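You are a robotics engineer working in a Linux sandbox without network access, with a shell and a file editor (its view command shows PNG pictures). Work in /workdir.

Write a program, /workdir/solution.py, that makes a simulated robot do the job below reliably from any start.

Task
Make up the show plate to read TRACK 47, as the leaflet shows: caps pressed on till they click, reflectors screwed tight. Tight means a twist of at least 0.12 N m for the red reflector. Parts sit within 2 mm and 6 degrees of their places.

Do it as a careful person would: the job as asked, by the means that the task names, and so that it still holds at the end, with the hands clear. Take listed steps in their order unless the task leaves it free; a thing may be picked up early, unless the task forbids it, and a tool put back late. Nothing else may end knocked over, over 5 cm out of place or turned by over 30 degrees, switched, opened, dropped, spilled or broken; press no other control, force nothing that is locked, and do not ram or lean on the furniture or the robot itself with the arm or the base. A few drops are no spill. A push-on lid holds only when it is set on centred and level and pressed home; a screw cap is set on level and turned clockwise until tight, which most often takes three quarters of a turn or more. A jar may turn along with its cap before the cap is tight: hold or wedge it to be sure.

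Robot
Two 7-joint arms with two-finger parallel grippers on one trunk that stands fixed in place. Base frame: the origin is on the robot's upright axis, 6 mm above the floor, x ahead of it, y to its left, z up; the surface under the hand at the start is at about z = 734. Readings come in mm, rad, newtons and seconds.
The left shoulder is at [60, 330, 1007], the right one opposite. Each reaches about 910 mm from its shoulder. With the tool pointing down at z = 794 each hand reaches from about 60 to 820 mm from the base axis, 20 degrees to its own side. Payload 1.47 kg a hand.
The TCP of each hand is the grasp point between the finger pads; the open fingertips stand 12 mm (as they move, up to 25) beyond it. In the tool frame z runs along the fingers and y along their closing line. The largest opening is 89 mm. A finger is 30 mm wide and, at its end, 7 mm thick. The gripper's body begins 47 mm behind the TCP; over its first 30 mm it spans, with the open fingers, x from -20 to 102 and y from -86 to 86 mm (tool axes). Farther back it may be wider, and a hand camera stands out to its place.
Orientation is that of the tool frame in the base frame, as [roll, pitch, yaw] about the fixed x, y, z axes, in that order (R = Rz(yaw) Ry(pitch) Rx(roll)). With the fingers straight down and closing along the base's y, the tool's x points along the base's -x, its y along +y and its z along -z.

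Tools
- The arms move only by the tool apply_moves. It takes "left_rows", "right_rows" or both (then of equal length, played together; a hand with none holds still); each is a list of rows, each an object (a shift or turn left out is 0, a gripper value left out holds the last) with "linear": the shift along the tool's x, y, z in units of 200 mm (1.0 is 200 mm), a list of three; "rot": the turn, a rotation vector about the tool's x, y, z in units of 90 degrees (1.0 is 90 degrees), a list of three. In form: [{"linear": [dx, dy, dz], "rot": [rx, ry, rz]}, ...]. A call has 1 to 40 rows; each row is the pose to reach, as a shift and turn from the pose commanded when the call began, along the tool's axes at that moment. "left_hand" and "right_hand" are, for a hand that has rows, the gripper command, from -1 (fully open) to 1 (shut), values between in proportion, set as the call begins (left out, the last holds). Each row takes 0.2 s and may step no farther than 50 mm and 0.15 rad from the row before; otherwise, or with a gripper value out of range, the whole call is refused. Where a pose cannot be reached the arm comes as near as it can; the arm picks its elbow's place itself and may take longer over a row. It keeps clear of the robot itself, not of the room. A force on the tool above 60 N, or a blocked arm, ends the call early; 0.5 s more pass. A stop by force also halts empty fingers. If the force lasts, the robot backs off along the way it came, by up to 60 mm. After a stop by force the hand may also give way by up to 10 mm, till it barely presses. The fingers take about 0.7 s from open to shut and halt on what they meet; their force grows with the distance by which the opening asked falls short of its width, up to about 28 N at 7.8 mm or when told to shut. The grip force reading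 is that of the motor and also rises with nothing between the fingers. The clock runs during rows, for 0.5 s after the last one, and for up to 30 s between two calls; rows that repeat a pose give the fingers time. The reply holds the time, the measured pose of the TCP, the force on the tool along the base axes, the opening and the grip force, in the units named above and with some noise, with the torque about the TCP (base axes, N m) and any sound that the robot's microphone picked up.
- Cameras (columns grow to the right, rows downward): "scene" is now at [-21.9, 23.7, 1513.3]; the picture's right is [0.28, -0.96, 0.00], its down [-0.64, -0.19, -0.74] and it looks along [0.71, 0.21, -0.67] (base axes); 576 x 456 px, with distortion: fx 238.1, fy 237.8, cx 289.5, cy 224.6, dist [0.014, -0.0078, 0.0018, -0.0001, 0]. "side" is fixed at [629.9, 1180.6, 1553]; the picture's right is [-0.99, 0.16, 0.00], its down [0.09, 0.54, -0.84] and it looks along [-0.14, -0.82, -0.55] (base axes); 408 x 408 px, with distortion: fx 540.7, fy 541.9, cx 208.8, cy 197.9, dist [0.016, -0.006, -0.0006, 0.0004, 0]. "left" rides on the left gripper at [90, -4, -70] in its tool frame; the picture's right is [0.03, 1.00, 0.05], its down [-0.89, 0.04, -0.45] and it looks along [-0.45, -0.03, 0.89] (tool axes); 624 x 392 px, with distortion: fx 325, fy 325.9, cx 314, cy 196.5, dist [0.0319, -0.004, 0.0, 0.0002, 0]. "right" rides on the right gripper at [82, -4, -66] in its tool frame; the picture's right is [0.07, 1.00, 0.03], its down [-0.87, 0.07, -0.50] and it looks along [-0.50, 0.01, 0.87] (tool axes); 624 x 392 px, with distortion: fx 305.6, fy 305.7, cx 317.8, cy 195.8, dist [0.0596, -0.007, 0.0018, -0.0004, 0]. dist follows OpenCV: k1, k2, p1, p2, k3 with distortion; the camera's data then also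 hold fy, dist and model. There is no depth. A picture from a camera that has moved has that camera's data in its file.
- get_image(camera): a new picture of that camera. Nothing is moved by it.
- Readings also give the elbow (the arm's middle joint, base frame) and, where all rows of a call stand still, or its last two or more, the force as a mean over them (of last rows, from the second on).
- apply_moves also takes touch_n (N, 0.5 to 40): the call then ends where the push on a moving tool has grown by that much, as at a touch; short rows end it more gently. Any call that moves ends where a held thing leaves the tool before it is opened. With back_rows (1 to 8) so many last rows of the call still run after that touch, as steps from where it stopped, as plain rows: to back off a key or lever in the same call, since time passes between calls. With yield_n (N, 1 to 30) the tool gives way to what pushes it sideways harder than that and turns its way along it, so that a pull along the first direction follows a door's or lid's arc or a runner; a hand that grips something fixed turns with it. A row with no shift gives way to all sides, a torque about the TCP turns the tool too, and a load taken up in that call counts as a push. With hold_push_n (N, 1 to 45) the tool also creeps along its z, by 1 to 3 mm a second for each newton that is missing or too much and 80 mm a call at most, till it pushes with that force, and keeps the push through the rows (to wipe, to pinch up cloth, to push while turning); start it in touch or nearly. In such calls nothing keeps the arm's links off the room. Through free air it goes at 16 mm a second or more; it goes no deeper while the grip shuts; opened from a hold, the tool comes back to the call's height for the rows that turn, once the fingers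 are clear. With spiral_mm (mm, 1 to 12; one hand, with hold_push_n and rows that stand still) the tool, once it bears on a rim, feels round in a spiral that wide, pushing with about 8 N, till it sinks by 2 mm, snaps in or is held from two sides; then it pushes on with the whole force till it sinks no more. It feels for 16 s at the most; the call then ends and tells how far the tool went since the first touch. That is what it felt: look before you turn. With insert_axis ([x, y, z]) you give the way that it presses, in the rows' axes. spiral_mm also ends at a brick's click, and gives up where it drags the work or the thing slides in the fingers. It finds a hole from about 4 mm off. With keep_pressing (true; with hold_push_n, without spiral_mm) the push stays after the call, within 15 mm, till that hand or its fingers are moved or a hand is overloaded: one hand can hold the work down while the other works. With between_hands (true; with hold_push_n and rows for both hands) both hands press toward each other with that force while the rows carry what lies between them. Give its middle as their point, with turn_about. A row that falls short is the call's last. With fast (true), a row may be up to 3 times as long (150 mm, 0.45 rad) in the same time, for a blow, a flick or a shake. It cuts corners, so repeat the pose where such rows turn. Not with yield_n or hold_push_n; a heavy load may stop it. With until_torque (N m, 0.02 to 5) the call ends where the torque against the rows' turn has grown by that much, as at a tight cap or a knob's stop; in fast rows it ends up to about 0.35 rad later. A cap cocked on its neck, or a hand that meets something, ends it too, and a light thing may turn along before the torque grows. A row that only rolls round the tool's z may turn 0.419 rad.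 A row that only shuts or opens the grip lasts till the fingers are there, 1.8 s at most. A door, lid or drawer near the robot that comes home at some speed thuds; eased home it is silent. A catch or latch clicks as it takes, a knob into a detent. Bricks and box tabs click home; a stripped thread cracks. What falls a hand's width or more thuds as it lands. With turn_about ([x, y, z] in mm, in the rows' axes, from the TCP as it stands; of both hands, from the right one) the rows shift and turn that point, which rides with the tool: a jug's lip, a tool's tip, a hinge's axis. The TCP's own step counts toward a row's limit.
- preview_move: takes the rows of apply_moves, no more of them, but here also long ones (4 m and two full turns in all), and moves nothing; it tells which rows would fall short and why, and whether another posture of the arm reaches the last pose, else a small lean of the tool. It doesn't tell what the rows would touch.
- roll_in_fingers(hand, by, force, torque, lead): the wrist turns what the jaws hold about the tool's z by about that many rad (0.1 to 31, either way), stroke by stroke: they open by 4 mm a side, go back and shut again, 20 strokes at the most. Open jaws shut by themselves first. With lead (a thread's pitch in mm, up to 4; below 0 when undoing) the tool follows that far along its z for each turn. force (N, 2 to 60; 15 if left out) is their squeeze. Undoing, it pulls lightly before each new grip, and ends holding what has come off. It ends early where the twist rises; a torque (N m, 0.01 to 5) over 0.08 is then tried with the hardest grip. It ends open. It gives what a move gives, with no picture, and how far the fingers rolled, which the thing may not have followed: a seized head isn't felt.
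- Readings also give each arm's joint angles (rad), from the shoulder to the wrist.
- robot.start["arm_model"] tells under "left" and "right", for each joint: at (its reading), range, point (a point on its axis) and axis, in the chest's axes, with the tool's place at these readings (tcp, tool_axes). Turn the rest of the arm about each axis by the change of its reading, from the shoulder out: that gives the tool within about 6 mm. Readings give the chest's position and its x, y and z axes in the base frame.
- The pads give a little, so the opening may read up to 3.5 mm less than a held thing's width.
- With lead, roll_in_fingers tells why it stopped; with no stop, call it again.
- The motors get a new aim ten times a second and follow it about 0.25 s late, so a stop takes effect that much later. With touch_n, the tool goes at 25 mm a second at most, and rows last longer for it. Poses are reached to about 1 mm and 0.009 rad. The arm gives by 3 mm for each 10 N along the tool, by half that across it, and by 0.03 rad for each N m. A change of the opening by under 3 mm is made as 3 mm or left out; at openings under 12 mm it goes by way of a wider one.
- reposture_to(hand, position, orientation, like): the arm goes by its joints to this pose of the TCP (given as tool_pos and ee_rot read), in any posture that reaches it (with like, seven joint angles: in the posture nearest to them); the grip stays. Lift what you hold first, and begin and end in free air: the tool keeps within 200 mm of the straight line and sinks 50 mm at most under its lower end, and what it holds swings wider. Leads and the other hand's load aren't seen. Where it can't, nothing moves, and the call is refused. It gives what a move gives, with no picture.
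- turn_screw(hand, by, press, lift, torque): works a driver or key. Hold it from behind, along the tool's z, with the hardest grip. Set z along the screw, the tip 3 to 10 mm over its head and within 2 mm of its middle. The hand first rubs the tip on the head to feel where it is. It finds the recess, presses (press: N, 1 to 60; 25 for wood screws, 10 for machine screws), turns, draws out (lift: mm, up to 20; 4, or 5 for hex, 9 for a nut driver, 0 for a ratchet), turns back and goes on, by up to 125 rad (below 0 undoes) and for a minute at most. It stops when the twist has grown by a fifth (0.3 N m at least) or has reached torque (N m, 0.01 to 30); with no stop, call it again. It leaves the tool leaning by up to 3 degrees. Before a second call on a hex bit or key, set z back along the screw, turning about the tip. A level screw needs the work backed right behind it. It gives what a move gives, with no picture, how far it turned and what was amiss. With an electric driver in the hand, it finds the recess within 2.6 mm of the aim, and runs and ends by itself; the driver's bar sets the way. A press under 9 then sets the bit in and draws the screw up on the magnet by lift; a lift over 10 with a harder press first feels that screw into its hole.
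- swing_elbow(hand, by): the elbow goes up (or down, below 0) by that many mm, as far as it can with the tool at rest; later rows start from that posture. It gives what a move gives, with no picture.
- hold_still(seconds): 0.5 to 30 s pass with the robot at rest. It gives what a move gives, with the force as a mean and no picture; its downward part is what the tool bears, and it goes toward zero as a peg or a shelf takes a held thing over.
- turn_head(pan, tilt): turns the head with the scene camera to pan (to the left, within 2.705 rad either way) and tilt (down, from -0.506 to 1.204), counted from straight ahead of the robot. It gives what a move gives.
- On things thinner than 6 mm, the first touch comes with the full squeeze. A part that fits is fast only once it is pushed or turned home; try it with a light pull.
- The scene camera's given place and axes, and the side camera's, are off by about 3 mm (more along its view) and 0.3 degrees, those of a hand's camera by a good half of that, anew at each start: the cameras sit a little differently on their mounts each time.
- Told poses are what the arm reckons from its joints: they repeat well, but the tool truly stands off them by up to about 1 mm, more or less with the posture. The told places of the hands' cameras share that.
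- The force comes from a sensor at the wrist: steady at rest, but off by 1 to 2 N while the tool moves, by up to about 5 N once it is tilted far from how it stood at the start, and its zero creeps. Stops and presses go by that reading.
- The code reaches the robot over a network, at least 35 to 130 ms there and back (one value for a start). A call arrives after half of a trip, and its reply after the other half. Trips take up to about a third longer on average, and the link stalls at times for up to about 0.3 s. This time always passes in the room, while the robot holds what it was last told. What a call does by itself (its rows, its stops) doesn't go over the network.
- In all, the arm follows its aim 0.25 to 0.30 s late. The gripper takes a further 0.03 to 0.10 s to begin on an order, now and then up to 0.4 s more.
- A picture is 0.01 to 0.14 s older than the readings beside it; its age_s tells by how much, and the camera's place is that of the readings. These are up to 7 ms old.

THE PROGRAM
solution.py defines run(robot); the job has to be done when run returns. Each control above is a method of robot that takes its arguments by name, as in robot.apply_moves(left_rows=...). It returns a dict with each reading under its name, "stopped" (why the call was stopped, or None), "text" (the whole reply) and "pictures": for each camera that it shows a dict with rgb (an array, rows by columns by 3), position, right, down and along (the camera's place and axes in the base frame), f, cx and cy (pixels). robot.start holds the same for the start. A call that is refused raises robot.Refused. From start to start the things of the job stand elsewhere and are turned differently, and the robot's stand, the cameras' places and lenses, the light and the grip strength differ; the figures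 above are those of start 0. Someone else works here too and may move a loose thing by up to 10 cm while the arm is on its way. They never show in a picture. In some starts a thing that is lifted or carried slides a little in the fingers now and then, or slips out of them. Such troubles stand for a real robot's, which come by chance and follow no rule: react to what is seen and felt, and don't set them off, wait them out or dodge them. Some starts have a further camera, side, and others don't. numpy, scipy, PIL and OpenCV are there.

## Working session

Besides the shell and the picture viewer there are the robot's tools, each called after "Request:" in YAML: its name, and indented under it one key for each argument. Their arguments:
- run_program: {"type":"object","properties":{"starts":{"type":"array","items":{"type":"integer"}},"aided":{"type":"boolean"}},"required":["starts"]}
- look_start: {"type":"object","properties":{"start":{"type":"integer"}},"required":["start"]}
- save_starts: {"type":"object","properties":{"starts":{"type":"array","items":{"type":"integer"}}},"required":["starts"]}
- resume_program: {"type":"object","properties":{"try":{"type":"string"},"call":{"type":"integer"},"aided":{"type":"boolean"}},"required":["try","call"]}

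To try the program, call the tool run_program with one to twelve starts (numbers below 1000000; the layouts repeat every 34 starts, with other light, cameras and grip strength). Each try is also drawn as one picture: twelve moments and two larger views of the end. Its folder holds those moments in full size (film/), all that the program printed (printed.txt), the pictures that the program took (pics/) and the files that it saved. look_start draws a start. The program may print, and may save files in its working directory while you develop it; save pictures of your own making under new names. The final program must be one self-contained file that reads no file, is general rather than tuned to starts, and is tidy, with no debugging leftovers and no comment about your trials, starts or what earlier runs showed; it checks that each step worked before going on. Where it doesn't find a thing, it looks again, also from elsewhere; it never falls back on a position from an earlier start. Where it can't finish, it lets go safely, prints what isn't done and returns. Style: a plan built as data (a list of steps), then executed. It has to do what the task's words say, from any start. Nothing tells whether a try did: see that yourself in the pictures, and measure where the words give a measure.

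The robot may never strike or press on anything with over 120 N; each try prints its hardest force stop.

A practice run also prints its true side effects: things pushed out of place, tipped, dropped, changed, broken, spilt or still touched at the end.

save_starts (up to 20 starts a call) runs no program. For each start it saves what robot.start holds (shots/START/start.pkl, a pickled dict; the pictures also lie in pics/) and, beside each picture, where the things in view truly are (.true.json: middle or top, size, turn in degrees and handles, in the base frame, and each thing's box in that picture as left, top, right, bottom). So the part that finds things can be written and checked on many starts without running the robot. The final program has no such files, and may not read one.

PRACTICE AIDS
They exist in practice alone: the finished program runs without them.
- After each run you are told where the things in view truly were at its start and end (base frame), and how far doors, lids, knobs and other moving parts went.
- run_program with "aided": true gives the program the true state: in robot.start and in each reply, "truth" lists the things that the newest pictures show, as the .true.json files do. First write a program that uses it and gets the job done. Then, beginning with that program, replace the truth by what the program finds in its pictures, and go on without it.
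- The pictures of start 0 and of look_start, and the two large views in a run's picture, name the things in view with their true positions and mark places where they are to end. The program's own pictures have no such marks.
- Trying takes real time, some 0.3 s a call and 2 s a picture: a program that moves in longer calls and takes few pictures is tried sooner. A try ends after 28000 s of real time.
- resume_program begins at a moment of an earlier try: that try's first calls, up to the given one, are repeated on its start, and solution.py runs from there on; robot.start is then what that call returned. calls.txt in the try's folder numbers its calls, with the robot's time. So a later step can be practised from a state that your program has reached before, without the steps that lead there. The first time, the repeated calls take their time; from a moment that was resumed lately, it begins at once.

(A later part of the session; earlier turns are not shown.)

```bash
cd /workdir && ls && ls src dev runs && wc -l src/*.py
```

```text
__pycache__
dev
pics
runs
shots
solution.py
src
start0
dev:
L
V
build.sh
c1.py
c2.py
c3.py
c4.py
cam.py
dbg.py
ef.py
env.py
h28.png
h4.png
h8.png
ik.py
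lib0.py
m1.png
m2.png
m3.png
m_left.png
m_right.png
main_survey.py
main_x.py
mont.py
replay.py
s2.py
state.py
summ.py
t1.py
t2.py
t3.py
t4.py
t5.py
t6.py
t7.py

runs:
002_start1
004_start1
007_start1
008_start1
009_start0
009_start1
009_start10
009_start17
009_start24
009_start28
009_start33
009_start4
009_start6
009_start8
010_start0
010_start28
010_start4
010_start8
011_start4
012_start1
013_start4
014_start1
015_start1
016_start1
017_start1
018_start1

src:
10_geometry.py
20_camera.py
30_kit.py
35_fit.py
40_search.py
50_arm.py
55_terrain.py
60_grips.py
70_bench.py
75_job.py
   73 src/10_geometry.py
   71 src/20_camera.py
  128 src/30_kit.py
   95 src/35_fit.py
  164 src/40_search.py
  160 src/50_arm.py
   92 src/55_terrain.py
   49 src/60_grips.py
  156 src/70_bench.py
  181 src/75_job.py
 1169 total
```

```bash
cd /workdir && cat src/10_geometry.py src/20_camera.py src/30_kit.py src/35_fit.py
```

```text
"""Makes up the TRACK 47 show plate: seven tiles, two clamp rails, four push caps, two reflectors.

Lengths are in mm, angles in rad, forces in N. Poses are 4 x 4 matrices in the base frame.
The kit's measures are nominal ones; the kit's scale and all places are measured at run time.
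"""
import contextlib
import functools
import itertools
import math
from collections import namedtuple

import cv2
import numpy as np
from scipy.spatial.transform import Rotation

DEG = math.pi / 180
UP = np.array([0.0, 0.0, 1.0])


# ---------------------------------------------------------------- geometry

def wrap(angle, period=2 * math.pi):
    return (angle + period / 2) % period - period / 2


def norm(v):
    return float(np.linalg.norm(v))


def spin(vector):
    return cv2.Rodrigues(np.array(vector, float))[0]


def spin_of(matrix):
    return Rotation.from_matrix(matrix).as_rotvec()


def pose(place=(0, 0, 0), axes=None):
    result = np.eye(4)
    result[:3, 3] = place
    if axes is not None:
        result[:3, :3] = axes
    return result


def flat(place, yaw=0.0):
    """The pose of a level thing."""
    return pose(place, spin(UP * yaw))


def inverse(frame):
    return pose(-frame[:3, :3].T @ frame[:3, 3], frame[:3, :3].T)


def carry(frame, points):
    return np.asarray(points, float) @ frame[:3, :3].T + frame[:3, 3]


def shifted(frame, by):
    return pose(frame[:3, 3] + by, frame[:3, :3])


def yaw_of(frame):
    return math.atan2(frame[1, 0] - frame[0, 1], frame[0, 0] + frame[1, 1])


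def tilt_of(frame):
    return math.acos(min(1.0, max(-1.0, frame[2, 2])))


def apart(a, b):
    """The level distance between two poses."""
    return norm(a[:2, 3] - b[:2, 3])
# ---------------------------------------------------------------- pictures

def fingertip(opening):
    """How far the fingertips stand beyond the TCP."""
    return float(np.interp(opening, [0, 15, 31, 42, 56, 71, 89],
                           [24.1, 24.8, 24.4, 23.4, 21.4, 18.1, 12.0]))


class View:
    """One picture of a hand camera, with that camera's model."""

    def __init__(self, picture, mount, opening, offset):
        self.rgb = cv2.GaussianBlur(np.asarray(picture["rgb"], np.float32), (0, 0), 0.7)
        self.grey = self.rgb.mean(2)
        self.lens = np.array([[picture["f"], 0, picture["cx"]],
                              [0, picture.get("fy", picture["f"]), picture["cy"]], [0, 0, 1]], float)
        self.dist = np.array(picture.get("dist", np.zeros(5)), float)
        axes = np.array([picture["right"], picture["down"], picture["along"]], float).T
        self.told = pose(picture["position"], Rotation.from_matrix(axes).as_matrix())
        self.tool = self.told @ inverse(mount)
        self.opening = opening
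        self.correct(offset)
        self.open = self.without_fingers()

    def correct(self, offset):
        """Sets the camera's shift and turn from where it is told to be, in its own axes."""
        self.frame = self.told @ pose(offset[:3], spin(offset[3:]))
        self.eye = self.frame[:3, 3]

    def shade(self):
        return np.log((self.grey + 15) / (np.median(self.grey) + 15))

    def detail(self):
        return cv2.GaussianBlur(self.shade, (0, 0), 1) - cv2.GaussianBlur(self.shade, (0, 0), 5)

    def tinted(self, mix):
        return cv2.transform(self.rgb, np.array([mix]))

    def without_fingers(self):
        mask = np.zeros(self.grey.shape, np.uint8)
        mask[3:-3, 3:-3] = 1
        profile = [(0, -0.5), (8, -0.5), (13, 14), (0, 70), (28, 70)]
        for side in (1, -1):
            corners = [(x, side * (self.opening / 2 + out), fingertip(self.opening) - back)
                       for x in (-16, 16) for out, back in profile]
            pixels = np.round(self.project(carry(self.tool, corners))).astype(np.int32)
            cv2.fillConvexPoly(mask, cv2.convexHull(pixels), 0)
        return cv2.erode(mask, np.ones((5, 5), np.uint8))

    def project(self, points):
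        local = (points - self.eye) @ self.frame[:3, :3]
        depth = np.maximum(local[..., 2], 1e-3)
        x, y = np.clip(local[..., 0] / depth, -1.4, 1.4), np.clip(local[..., 1] / depth, -1.1, 1.1)
        k1, k2, p1, p2, k3 = self.dist
        r = x * x + y * y
        gain = 1 + r * (k1 + r * (k2 + r * k3))
        bent = np.stack([x * gain + 2 * p1 * x * y + p2 * (r + 2 * x * x),
                         y * gain + 2 * p2 * x * y + p1 * (r + 2 * y * y)], -1)
        return bent * self.lens.diagonal()[:2] + self.lens[:2, 2]

    def read(self, image, points, how=cv2.INTER_LINEAR):
        """The image's values where the points (a list or a grid of them) appear."""
        pixels = self.project(np.asarray(points, float)).astype(np.float32)
        if pixels.ndim == 2:
            return cv2.remap(image, pixels[None], None, how)[0]
        return cv2.remap(image, pixels, None, how)

    def shows(self, points):
        return self.read(self.open, points, cv2.INTER_NEAREST) > 0
# ---------------------------------------------------------------- the kit
# A part's frame sits under its middle; the plate's lies on the table, with x the way it reads.
# An edge table has a row per point: place, direction, contrast (+1: brighter to the right of
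# the direction), when it shows, and the radius of the rod whose outline it is.

ALWAYS, FACING, AVERTED = 0, 1, -1

POCKETS = dict(zip("TRACK47", (-89.85, -61.55, -33.25, -4.95, 23.35, 61.55, 89.85)))
POCKET_HALF = (13.55, 25.5)
PLATE_HALF, JIG_HALF = (135.6, 41.2), (158.0, 54.0)
FLOOR, LEDGE, BOSS = 6.1, 9.7, 14.8
PIN_X, PIN_Y, PIN_TOP = 78.15, 31.6, 28.2
STUD_X, STUD_TOP = 120.1, 19.6

TILE_BODY, STROKE = 42.6, 2.1
FONT = {
    "T": [[(0, 1), (1, 1)], [(0.5, 1), (0.5, 0)]],
    "R": [[(0, 0), (0, 1), (0.72, 1), (1, 0.86), (1, 0.64), (0.72, 0.5), (0, 0.5)], [(0.55, 0.5), (1, 0)]],
    "A": [[(0, 0), (0.42, 1), (0.58, 1), (1, 0)], [(0.14, 0.28), (0.86, 0.28)]],
    "C": [[(1, 0.85), (0.72, 1), (0.28, 1), (0, 0.85), (0, 0.15), (0.28, 0), (0.72, 0), (1, 0.15)]],
    "K": [[(0, 0), (0, 1)], [(1, 1), (0, 0.42)], [(0.32, 0.6), (1, 0)]],
    "4": [[(0.78, 0), (0.78, 1), (0, 0.3), (1, 0.3)]],
    "7": [[(0, 1), (1, 1), (0.35, 0)]],
    "P": [[(0, 0), (0, 1), (0.72, 1), (1, 0.86), (1, 0.58), (0.72, 0.44), (0, 0.44)]],
    "1": [[(0.2, 0.8), (0.62, 1), (0.62, 0)]],
}


def straight(a, b, contrast, count, when=ALWAYS, radius=0.0, trim=1.5):
    a, b = np.array(a, float), np.array(b, float)
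    way = (b - a) / norm(b - a)
    return np.array([[*(a + way * s), *way, contrast, when, radius]
                     for s in np.linspace(trim, norm(b - a) - trim, count)])


def circle(middle, radius, contrast, count, when=ALWAYS):
    x, y, z = middle
    return np.array([[x + radius * math.cos(a), y + radius * math.sin(a), z,
                      -math.sin(a), math.cos(a), 0, contrast, when, 0]
                     for a in np.arange(count) * 2 * math.pi / count])


def rod(x, y, low, high, radius, contrast, count):
    return np.vstack([straight((x, y, a), (x, y, b), contrast, count, radius=radius, trim=0.5)
                      for a, b in ((low, high), (high, low))])


def wall(a, b, low, high, count, skyline=0):
    """A dark upright face to the right of a-b; from behind, only its skyline may show."""
    edges = [straight((*a, high), (*b, high), -1, count, FACING),
             straight((*a, low), (*b, low), 1, count, FACING)]
    if skyline:
        edges.append(straight((*a, high), (*b, high), skyline, count, AVERTED))
    return np.vstack(edges)


def with_opposite(*edges):
    edges = np.vstack(edges)
    return np.vstack([edges, edges * [-1, -1, 1, -1, -1, 1, 1, 1, 1]])


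def oblong(x, y, z, contrast, counts, when=ALWAYS):
    return with_opposite(straight((-x, -y, z), (x, -y, z), contrast, counts[0], when),
                         straight((x, -y, z), (x, y, z), contrast, counts[1], when))


def strokes(sign):
    return [tuple((np.array(end) - 0.5) * (14.75, 30.45) for end in ends)
            for line in FONT[sign] for ends in zip(line, line[1:])]


def stroke_distance(sign, points):
    return np.min([np.linalg.norm(
        points - a - np.clip((points - a) @ (b - a) / ((b - a) @ (b - a)), 0, 1)[..., None] * (b - a), axis=-1)
        for a, b in strokes(sign)], axis=0)


def tile_edges(sign):
    edges = []
    for z, when in ((9.4, FACING), (10.2, AVERTED)):
        for a, b in strokes(sign) + [ends[::-1] for ends in strokes(sign)]:
            aside = (b - a)[::-1] * (1, -1) * STROKE / norm(b - a)
            edges.append(straight((*(a + aside), z), (*(b + aside), z), 1, 1 + int(norm(b - a)), when, trim=0.5))
            edges.append(circle((*b, z), STROKE, 1, 8, when))
    edges = np.vstack(edges)
    outside = stroke_distance(sign, edges[:, :2] + edges[:, 4:2:-1] * (1, -1)) > STROKE + 0.95
    return np.vstack([np.unique(edges[outside], axis=0), oblong(12.65, 21.3, 9.2, -1, (12, 24))])


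def plate_edges():
    (x, y), (half, side) = PLATE_HALF, POCKET_HALF
    end = POCKETS["7"] + half
    edges = [wall((-end, side), (end, side), FLOOR, LEDGE, 30),
             straight((-116, -43.4, 9.2), (116, -43.4, 9.2), 1, 20),
             straight((137.1, -28, 9.2), (137.1, 28, 9.2), 1, 10),
             circle((STUD_X, 0, BOSS), 7.8, -1, 20, FACING), circle((STUD_X, 0, LEDGE), 7.8, 1, 20, FACING),
             circle((STUD_X, 0, BOSS), 2.9, -1, 16, FACING), circle((STUD_X, 0, STUD_TOP), 2, -1, 16, AVERTED),
             rod(STUD_X, 0, BOSS, STUD_TOP - 1.2, 2.9, -1, 5)]
    for pin in (PIN_Y, -PIN_Y):
        edges += [circle((PIN_X, pin, PIN_TOP), 2, -1, 12, AVERTED), rod(PIN_X, pin, 21, 27, 2.45, -1, 5)]
    for a, b in ((-x, -118), (118, x)):
        edges += [straight((a, -y, LEDGE), (b, -y, LEDGE), 1, 12, AVERTED),
                  straight((a, -y, LEDGE), (b, -y, LEDGE), -1, 6, FACING),
                  straight((a, -42.6, 3.4), (b, -42.6, 3.4), 1, 12, FACING)]
    for a, b in ((-y, -32), (32, y)):
        edges += [straight((x, a, LEDGE), (x, b, LEDGE), 1, 8, AVERTED),
                  straight((x, a, LEDGE), (x, b, LEDGE), -1, 4, FACING),
                  straight((136.45, a, 3.4), (136.45, b, 3.4), 1, 8, FACING)]
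    pockets = [wall((middle + way * half, way * 22), (middle + way * half, -way * 22), FLOOR, LEDGE, 10)
               for middle in POCKETS.values() for way in (1, -1)]
    return np.vstack([with_opposite(*edges)] + pockets)


# half: half the width and length; tint: the colour mix that shows the edges; period: the turn
# after which it looks the same (0: any).
Shape = namedtuple("Shape", "name kind half height edges tint period")
GREY, BLUE, RED = (1 / 3, 1 / 3, 1 / 3), (-0.6, -0.2, 1.0), (1.0, -0.6, -0.4)

PLATE = Shape("plate", "plate", JIG_HALF, LEDGE, plate_edges(), GREY, 2 * math.pi)
TILES = {sign: Shape(f"tile {sign}", "tile", (12.65, 24.4), 10.2, tile_edges(sign), GREY, 2 * math.pi)
         for sign in FONT}
RAIL = Shape("rail", "rail", (103.4, 9.1), 11.1, np.vstack([
    oblong(103.4, 9.1, 11.1, -1, (60, 10)), oblong(103.4, 9.1, 0, -1, (30, 8), FACING),
    with_opposite(circle((PIN_X, 0, 11.1), 3.2, 1, 24))]), BLUE, math.pi)
CAP = Shape("cap", "cap", (7.1, 7.1), 12.2, np.vstack([
    circle((0, 0, 0), 7.1, 1, 60, FACING), circle((0, 0, 11.2), 6.9, 1, 60, AVERTED),
    rod(0, 0, 0, 11, 7.1, 1, 5)]), GREY, 0.0)
REFLECTOR = Shape("reflector", "reflector", (12.2, 12.2), 17.4, circle((0, 0, 15.4), 10.6, -1, 60), RED, 0.0)
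# ---------------------------------------------------------------- fitting shapes to pictures

Box = namedtuple("Box", "frame low high")
Fit = namedtuple("Fit", "pose scale offset share count")


def box_of(shape, frame, scale, margin=0.0):
    x, y = np.multiply(shape.half, scale) + margin
    return Box(frame, np.array([-x, -y, 0.0]), np.array([x, y, shape.height * scale + margin]))


def hidden(box, eye, points):
    """Which points the box hides from the eye."""
    start = carry(inverse(box.frame), eye)
    way = carry(inverse(box.frame), points) - start + 1e-9
    near, far = (box.low - start) / way, (box.high - start) / way
    enter, leave = np.minimum(near, far).max(1), np.maximum(near, far).min(1)
    return (enter < leave) & (enter < 1)


def edges_in_view(view, edges, frame, scale, covers):
    """The points, directions and contrasts of an edge table that the view should show."""
    sight = carry(inverse(frame), view.eye) / scale - edges[:, :3]
    aside = np.cross(edges[:, 3:6], sight)
    aside /= np.linalg.norm(aside, axis=1)[:, None] + 1e-9
    points = edges[:, :3] + aside * edges[:, 8:9]
    places = carry(frame, points * scale)
    keep = (edges[:, 7] * aside[:, 2] <= 0) & view.shows(places)
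    for box in covers:
        keep &= ~hidden(box, view.eye, places)
    return points[keep], edges[keep, 3:6], edges[keep, 6]


def find_edges(image, pixels, ahead, contrast, radius):
    """Looks across each expected edge for the nearest strong step of its contrast."""
    ahead = ahead / (np.linalg.norm(ahead, axis=1)[:, None] + 1e-9)
    across = ahead[:, ::-1] * (-1, 1)
    offsets = np.arange(-radius - 1, radius + 1.01, 0.5)
    profile = sum(cv2.remap(image, np.float32(pixels[:, None] + offsets[:, None] * across[:, None]
                                              + k * ahead[:, None]), None, cv2.INTER_CUBIC,
                            borderMode=cv2.BORDER_REPLICATE) for k in (-1, 0, 1)) / 3
    slope = (profile[:, 2:] - profile[:, :-2]) * contrast[:, None]
    before, here, after = slope[:, :-2], slope[:, 1:-1], slope[:, 2:]
    merit = np.where((here >= before) & (here > after), here * np.exp(-0.5 * (offsets[2:-2] / radius) ** 2), 0)
    best = np.arange(len(pixels)), merit.argmax(1)
    fine = 0.25 * (before[best] - after[best]) / np.minimum(before[best] - 2 * here[best] + after[best], -1e-6)
    return pixels + (offsets[2:-2][best[1]] + fine)[:, None] * across, across, merit[best] > 1.8


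def fit(views, shape, guess, scale, shift, turn, radii, covers=(), stretch=0.0, calibrate=False):
    """Moves a shape from the guess till its edges lie on those in the views.

    shift, turn and stretch tell how far off the guess may be, in the shape's own axes. With
    calibrate, the offset of the camera that took the views is found too. The result's share is
    that of the expected edge points which were found in their place.
    """
    camera = [1.5, 1.5, 2.5, 0.003, 0.003, 0.003] if calibrate else [0] * 6
    spread = np.r_[np.broadcast_to(shift, 3), np.broadcast_to(turn, 3), stretch, camera]
    free = np.eye(13)[spread > 0] * spread
    state = np.zeros(len(free))

    def unpack(values):
        values = values @ free
        if calibrate:
            for view in views:
                view.correct(values[7:])
        return guess @ pose(values[:3], spin(values[3:6])), scale + values[6], values[7:]

    def misses(values):
        frame, size, _ = unpack(values)
        return np.concatenate([((view.project(carry(frame, points * size)) - seen) * across).sum(1)
                               for view, points, seen, across in matches])

    for radius in radii:
        frame, size, _ = unpack(state)
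        matches, count = [], 0
        for view in views:
            points, ways, contrast = edges_in_view(view, shape.edges, frame, size, covers)
            if len(points):
                pixels = view.project(carry(frame, points * size))
                ahead = view.project(carry(frame, points * size + 0.1 * ways)) - pixels
                seen, across, found = find_edges(view.tinted(shape.tint), pixels, ahead, contrast, radius)
                matches.append((view, points[found], seen[found], across[found]))
                count += len(points)
        if sum(len(match[1]) for match in matches) < 8:
            return Fit(*unpack(0 * state), 0.0, count)
        miss = misses(state)
        slopes = np.array([(misses(state + nudge) - miss) / 1e-3 for nudge in 1e-3 * np.eye(len(state))]).T
        step = np.zeros(len(state))
        for slack in (0.8, 0.6, 0.4, 0.3, 0.25, 0.25, 0.25):
            weighted = slopes.T / (1 + ((miss + slopes @ step) / (radius * slack)) ** 2)
            step = np.linalg.solve(weighted @ slopes + np.eye(len(state)), -weighted @ miss - state)
        state = state + step
    share = np.sum(np.abs(misses(state)) < 0.8) / count
    return Fit(*unpack(state), float(share), count)
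```

```bash
cd /workdir && cat src/40_search.py src/50_arm.py
```

```text
# ---------------------------------------------------------------- finding things

def level_grid(frame, half, pitch):
    """Points of the frame's x-y plane, as a picture with x to the right and y upward."""
    xs, ys = (np.arange(-round(h / pitch), round(h / pitch) + 1) * pitch for h in half)
    x, y = np.meshgrid(xs, ys[::-1])
    return carry(frame, np.stack([x, y, 0 * x], -1))


def disc(radius):
    return cv2.getStructuringElement(cv2.MORPH_ELLIPSE, (2 * radius + 1,) * 2)


def bare_table(view, table):
    """The mask of the wide, even area under the camera: the table where nothing is on it."""
    shade = np.log(view.rgb + 25)
    detail = cv2.GaussianBlur(shade, (0, 0), 0.9) - cv2.GaussianBlur(shade, (0, 0), 4)
    slope = np.sqrt(sum(cv2.Sobel(detail, cv2.CV_32F, *order) ** 2 for order in ((1, 0), (0, 1))).mean(2)) / 8
    grain = np.median(slope)
    _, pieces = cv2.connectedComponents(np.uint8(slope > max(0.004, 2.3 * grain)))
    lines = np.isin(pieces, pieces[slope > max(0.012, 4.5 * grain)])
    even = cv2.erode(np.uint8(~lines) & view.open, disc(2))
    _, areas = cv2.connectedComponents(even, connectivity=4)
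    under = view.read(np.float32(areas), level_grid(flat((*view.eye[:2], table)), (130, 130), 5), cv2.INTER_NEAREST)
    counts = np.bincount(under.astype(int).ravel(), minlength=2)
    counts[0] = 0
    return cv2.dilate(np.uint8(np.isin(areas, np.nonzero(counts > 0.3 * counts.max())[0])), disc(5)) & view.open


def agreement(views, points):
    """How alike the views are, up to 1, where a grid of points appears in them."""
    seen = np.array([view.shows(points) for view in views])
    count = seen.sum(0)
    values = np.array([view.read(view.detail, points) for view in views]) * seen * (count > 1)
    power = (values ** 2).sum(0)
    return np.sum((values.sum(0) ** 2 - power) / np.maximum(count - 1, 1)) / (power.sum() + 1e-4 * count.size)


def slope_behind(views, foot, half):
    """The frame of a printed face that rises behind the foot's x axis; else None."""
    views = [view for view in views if view.shows(carry(foot, [(0, 30, 50)]))[0]][:6]
    if len(views) < 2:
        return None
    faces = [foot @ pose((0, back, 0), spin((rise * DEG, 0, 0))) @ pose((0, 70, 0))
             for rise in range(35, 86, 5) for back in range(-10, 21, 5)]
    merits = [agreement(views, level_grid(face, (min(half, 180), 60), 4)) for face in faces]
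    return faces[np.argmax(merits)] if max(merits) > max(0.65, np.median(merits) + 0.35) else None


def dark_oblongs(views, height):
    """The level poses where something dark has the plate's outline, the likeliest first."""
    middle = np.mean([view.eye for view in views], axis=0)
    grid = level_grid(flat((*middle[:2], height)), (480, 480), 3)
    picture = np.float32(sum(view.read(view.shade, grid) * view.shows(grid) for view in views)
                         / np.maximum(sum(view.shows(grid) for view in views), 1))
    merits = []
    for degrees in range(0, 180, 3):
        turn = cv2.getRotationMatrix2D((160, 160), -degrees, 1)
        turned = cv2.warpAffine(picture, turn, picture.shape)
        sides, ends = cv2.blur(turned, (15, 3)), cv2.blur(turned, (3, 15))
        steps = [np.roll(sides, (outer * way, along), (0, 1)) - np.roll(sides, (11 * way, along), (0, 1))
                 for way in (1, -1) for along in (-34, 0, 34) for outer in (16, 19)]
        steps += [np.roll(ends, outer * way, 1) - np.roll(ends, 41 * way, 1) for way in (1, -1) for outer in (48, 53)]
        merit = np.mean(1 - np.exp(-3 * np.array(steps)), axis=0)
        merits.append(cv2.warpAffine(merit, turn, picture.shape, flags=cv2.WARP_INVERSE_MAP))
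    merit, yaws = np.max(merits, axis=0), np.argmax(merits, axis=0) * 3 * DEG - math.pi
    for _ in range(5):
        column, row = cv2.minMaxLoc(merit)[3]
        cv2.circle(merit, (column, row), 25, 0, -1)
        yield flat(grid[row, column], yaws[row, column])


def find_plate(views, height):
    """The plate's fit in a set of views, given the table's height to about 25 mm; else None."""
    for guess in dark_oblongs(views, height + LEDGE):
        face = max((shifted(guess, UP * rise) for rise in range(-28, 29, 2)),
                   key=lambda frame: agreement(views, level_grid(frame, (175, 70), 2)))
        found = fit(views, PLATE, shifted(face, -UP * LEDGE), 0.985, (6, 6, 3), (0, 0, 0.05),
                    (10, 7, 5, 3, 2, 1.5), stretch=0.03)
        if found.share > 0.25:
            return found
    return None


def blobs(mask, long_side, short_side):
    """The middle (column, row) and direction of each blob whose sides lie in the given ranges."""
    for outline in cv2.findContours(np.uint8(mask), cv2.RETR_LIST, cv2.CHAIN_APPROX_SIMPLE)[0]:
        middle, sides, degrees = cv2.minAreaRect(outline)
        if (cv2.contourArea(outline, True) < 0 and long_side[0] < max(sides) + 1 < long_side[1]
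                and short_side[0] < min(sides) + 1 < short_side[1]):
            yield middle, -(degrees + 90 * (sides[1] > sides[0])) * DEG


GLYPHS = {sign: np.float32(np.clip(stroke_distance(sign, level_grid(np.eye(4), (11, 19), 1)[..., :2])
                                   - STROKE, -1, 1)) for sign in FONT}


def read_glyph(picture, middle):
    """The sign near a place of a level picture: its likeness, name, middle and direction."""
    turns = [cv2.getRotationMatrix2D(middle, -degrees, 1) + [[0, 0, 17 - middle[0]], [0, 0, 25 - middle[1]]]
             for degrees in range(0, 360, 5)]
    strip = np.vstack([cv2.warpAffine(picture, turn, (35, 51)) for turn in turns])
    best = (0, None, None, None)
    for sign, glyph in GLYPHS.items():
        likeness = cv2.matchTemplate(strip, glyph, cv2.TM_CCOEFF_NORMED)
        likeness[np.arange(len(likeness)) % 51 > 12] = 0
        _, top, _, (column, row) = cv2.minMaxLoc(likeness)
        if top > best[0]:
            back = cv2.invertAffineTransform(turns[row // 51])
            best = top, sign, back @ (column + 11, row % 51 + 19, 1), row // 51 * 5 * DEG
    return best


Sighting = namedtuple("Sighting", "shape pose merit")


def spot(view, table, scale, middle, reach):
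    """The parts that the view shows lying at the table's height, within reach of the middle."""
    frame = flat((*middle[:2], table + 10 * scale))
    grid = level_grid(frame, (reach, reach), scale)
    seen = view.shows(grid)
    bare = view.read(bare_table(view, table), grid, cv2.INTER_NEAREST) > 0
    if not bare.any():
        return []
    colours = np.log(view.read(view.rgb, grid) + 15)
    colours -= np.median(colours[bare], axis=0)
    colours[~seen] = 0
    shade = colours.mean(2)
    guesses = []
    for at, _ in blobs(cv2.morphologyEx(shade, cv2.MORPH_BLACKHAT, disc(5)) > 0.4, (24, 46), (5, 30)):
        likeness, sign, at, yaw = read_glyph(np.exp(shade), at)
        if likeness > 0.72:
            guesses.append((TILES[sign], at, yaw, 9.7, likeness))
    for at, yaw in blobs(colours[..., 2] - colours[..., 0] > 0.42, (190, 228), (14, 38)):
        guesses.append((RAIL, at, yaw, 5.5, 1))
    for at, _ in blobs(colours[..., 0] - colours[..., 1] > 0.5, (17, 27), (13, 27)):
        guesses.append((REFLECTOR, at, 0, 15.4, 1))
    dark = np.uint8(cv2.morphologyEx(shade, cv2.MORPH_BLACKHAT, np.ones((25, 25), np.uint8)) > 0.38)
    for at, _ in blobs(cv2.morphologyEx(dark, cv2.MORPH_OPEN, disc(4)), (12, 32), (11, 20)):
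        guesses.append((CAP, at, 0, 5.6, 1))
    sightings = []
    for shape, at, yaw, height, merit in guesses:
        sight = grid[0, 0] + scale * np.array([at[0], -at[1], 0]) - view.eye
        place = view.eye + sight * (table + height * scale - view.eye[2]) / sight[2]
        grain = view.lens[0, 0] / norm(sight)
        found = fit([view], shape, flat((*place[:2], table), yaw), scale, (2, 2, 0.1),
                    (0, 0, 0.06 * bool(shape.period)), (max(2.5, 2.5 * grain), 2, 1.5))
        if found.share > 0.5:
            sightings.append(Sighting(shape, found.pose, merit * found.share * grain))
    return sightings


def find_parts(views, table, scale):
    """The shapes and poses of the parts on which the views agree."""
    parts = []
    sightings = [sighting for view in views for sighting in spot(view, table, scale, view.eye, 360)]
    for shape, frame, _ in sorted(sightings, key=lambda sighting: -sighting.merit):
        if all(apart(frame, other) > 12 for _, other in parts):
            nearest = sorted((view for view in views if view.shows([frame[:3, 3]])[0]),
                             key=lambda view: norm(view.eye - frame[:3, 3]))[:5]
            found = fit(nearest, shape, frame, scale, (2, 2, 0.5), (0, 0, 0.03 * bool(shape.period)), (3, 2, 1.5))
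            if found.share > 0.45:
                parts.append((shape, found.pose))
    return parts
# ---------------------------------------------------------------- the arms

UPPER_ARM, UPPER_BEND = 297.7, 10.16 * DEG
FOREARM, FOREARM_BEND = 351.2, 12.75 * DEG
WRIST_ASIDE, WRIST_BEHIND = 76.0, 247.0
ELBOW_INWARD = (0.22, 0, -0.26, 0, 0.19, 0, -0.1)
WIDEST = 88.8
TABLE_NEAR = 740.0


class Trouble(Exception):
    """Something didn't go as planned."""


def tool_axes(yaw, pitch=0.0, roll=0.0):
    """Fingers down and the camera looking towards yaw; pitch swings the fingertips that way."""
    return spin(UP * yaw) @ spin((0, -pitch, 0)) @ spin((roll, 0, 0)) @ np.diag([-1.0, 1.0, -1.0])


def angles_of(tool):
    """The yaw, pitch and roll that give the tool's axes."""
    return Rotation.from_matrix(tool[:3, :3] @ tool_axes(0)).as_euler("ZYX") * (1, -1, 1)


def backed(tool, by):
    return tool @ pose((0, 0, -by))


def between(start, goal, pace, long_way=False):
    """Evenly spaced tool poses on the straight way, without the start."""
    shift, angles = goal[:3, 3] - start[:3, 3], angles_of(start)
    turn = wrap(angles_of(goal) - angles)
    if long_way:
        turn[0] -= math.copysign(2 * math.pi, turn[0])
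    count = max(1, math.ceil(max(norm(shift) / pace, norm(turn) / 0.11)))
    return [pose(start[:3, 3] + shift * k / count, tool_axes(*angles + turn * k / count))
            for k in range(1, count + 1)]


class Arm:
    """One arm with its gripper and camera."""

    def __init__(self, robot, side):
        self.robot, self.side = robot, side
        self.sign = 1 if side == "right" else -1
        self.reply = robot.start
        self.aim = self.tool
        self.shoulder = np.add(robot.start["chest position"], robot.start["arm_model"][side]["point"][0])
        self.home = pose((470, -self.sign * 300, TABLE_NEAR + 270), tool_axes(-self.sign * 90 * DEG))
        self.camera_offset = np.zeros(6)
        picture = robot.start["pictures"].get(side) or robot.get_image(camera=side)["pictures"][side]
        self.mount = inverse(self.tool) @ View(picture, np.eye(4), WIDEST, self.camera_offset).told

    def reading(self, name):
        return np.array(self.reply[f"{self.side}_{name}"], float)

    @property
    def tool(self):
        return pose(self.reading("tool_pos"), Rotation.from_euler("xyz", self.reading("ee_rot")).as_matrix())

    @property
    def opening(self):
        return float(self.reading("grip_width"))

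    @property
    def parked(self):
        return norm(self.aim[:3, 3] - self.home[:3, 3]) < 10

    def look(self):
        picture = self.robot.get_image(camera=self.side)["pictures"][self.side]
        return View(picture, self.mount, self.opening, self.camera_offset)

    def bearing(self, place):
        return math.atan2(place[1] - self.shoulder[1], place[0] - self.shoulder[0])

    def joints_for(self, tool, slack=False):
        """The joint angles for a tool pose with the elbow upright, or None if out of reach.

        Goals are planned without slack, so that they can still be corrected.
        """
        stretch, last_joint = (645, 2.95) if slack else (639, 2.8)
        along = tool[:3, 2]
        hub = tool[:3, 3] - WRIST_BEHIND * along - self.shoulder
        forearm = np.array([hub[0], hub[1], 0.0])
        for _ in range(3):
            aside = forearm - along * (forearm @ along)
            aside /= norm(aside) + 1e-9
            wrist = hub - WRIST_ASIDE * aside
            span, out = norm(wrist), norm(wrist[:2])
            if not 170 < span < stretch:
                return None
            upper = math.atan2(out, wrist[2]) - math.acos(
                (UPPER_ARM ** 2 + span ** 2 - FOREARM ** 2) / (2 * UPPER_ARM * span))
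            lower = FOREARM_BEND + math.atan2(out - UPPER_ARM * math.sin(upper),
                                              wrist[2] - UPPER_ARM * math.cos(upper))
            ahead = np.array([wrist[0], wrist[1], 0.0]) / out
            forearm = ahead * math.sin(lower) + UP * math.cos(lower)
        under = ahead * math.cos(lower) - UP * math.sin(lower)
        twist = math.atan2(along[1] * ahead[0] - along[0] * ahead[1], along @ under)
        bend = math.acos(np.clip(forearm @ along, -1, 1))
        last = math.atan2(-aside @ tool[:3, 1], aside @ tool[:3, 0])
        if abs(last) > last_joint or abs(twist) > 1.3 or bend < 0.2:
            return None
        return np.array([self.sign * math.atan2(wrist[1], wrist[0]), upper - UPPER_BEND, 0.0,
                         lower - upper + UPPER_BEND, self.sign * twist, bend, self.sign * last])

    def reposture(self, goal):
        """Goes to a pose in free air by the joints, ending with the elbow a little inward of upright."""
        joints = self.joints_for(goal, slack=True)
        if joints is not None:
            with contextlib.suppress(self.robot.Refused):
                self.reply = self.robot.reposture_to(
                    hand=self.side, position=goal[:3, 3].tolist(), like=(joints + ELBOW_INWARD).tolist(),
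                    orientation=Rotation.from_matrix(goal[:3, :3]).as_euler("xyz").tolist())
                self.aim = goal

    def follow(self, poses, opening=None, **options):
        """Plays the poses as rows; tells whether the tool got to the last one."""
        if opening is not None:
            options[f"{self.side}_hand"] = float(np.clip(1 - 2 * opening / WIDEST, -1, 1))
        for first in range(0, len(poses), 40):
            start, batch = self.aim, poses[first:first + 40]
            options[f"{self.side}_rows"] = [
                {"linear": (step[:3, 3] / 200).tolist(), "rot": (spin_of(step[:3, :3]) / (90 * DEG)).tolist()}
                for step in inverse(start) @ np.array(batch)]
            self.reply = self.robot.apply_moves(**options)
            self.aim = batch[-1]
            if "row's line" in self.reply["text"]:
                self.aim = min(between(start, self.aim, 0.1), key=lambda aim: norm(aim - self.tool))
                return False
            if self.reply["stopped"] or "out of reach" in self.reply["text"] or apart(self.aim, self.tool) > 8:
                self.aim = self.tool
                return False
        return True

    def cruise(self, poses, opening=None):
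        """Follows a long way in stretches; turning swings the elbow out, so it is brought back in."""
        for first in range(0, len(poses), 9):
            if not -0.6 < self.reading("joint angles")[2] < -0.05:
                self.reposture(self.aim)
            if not self.follow(poses[first:first + 9], opening):
                raise Trouble(f"the {self.side} hand was held up: {self.reply['stopped'] or 'out of reach'}")

    def move(self, goal, pace=30.0, rest=1, **options):
        return self.follow(between(self.aim, goal, pace) + [goal] * rest, **options)

    def feel(self, goal, near, beyond):
        """Sinks to the goal, creeping from near above it, till it bears lightly on something.

        Tells how far above the goal that is.
        """
        high = self.aim[2, 3] > goal[2, 3] + near + 2
        if not (high and not self.move(shifted(goal, UP * near), 5, rest=0, touch_n=3)):
            self.move(shifted(goal, -UP * beyond), 1, touch_n=2.5)
        if self.reply["stopped"]:
            self.move(shifted(self.aim, -UP * 1.7))
        return self.tool[2, 3] - goal[2, 3]

    def set_fingers(self, opening):
        self.follow([self.aim] * 3, opening)
```

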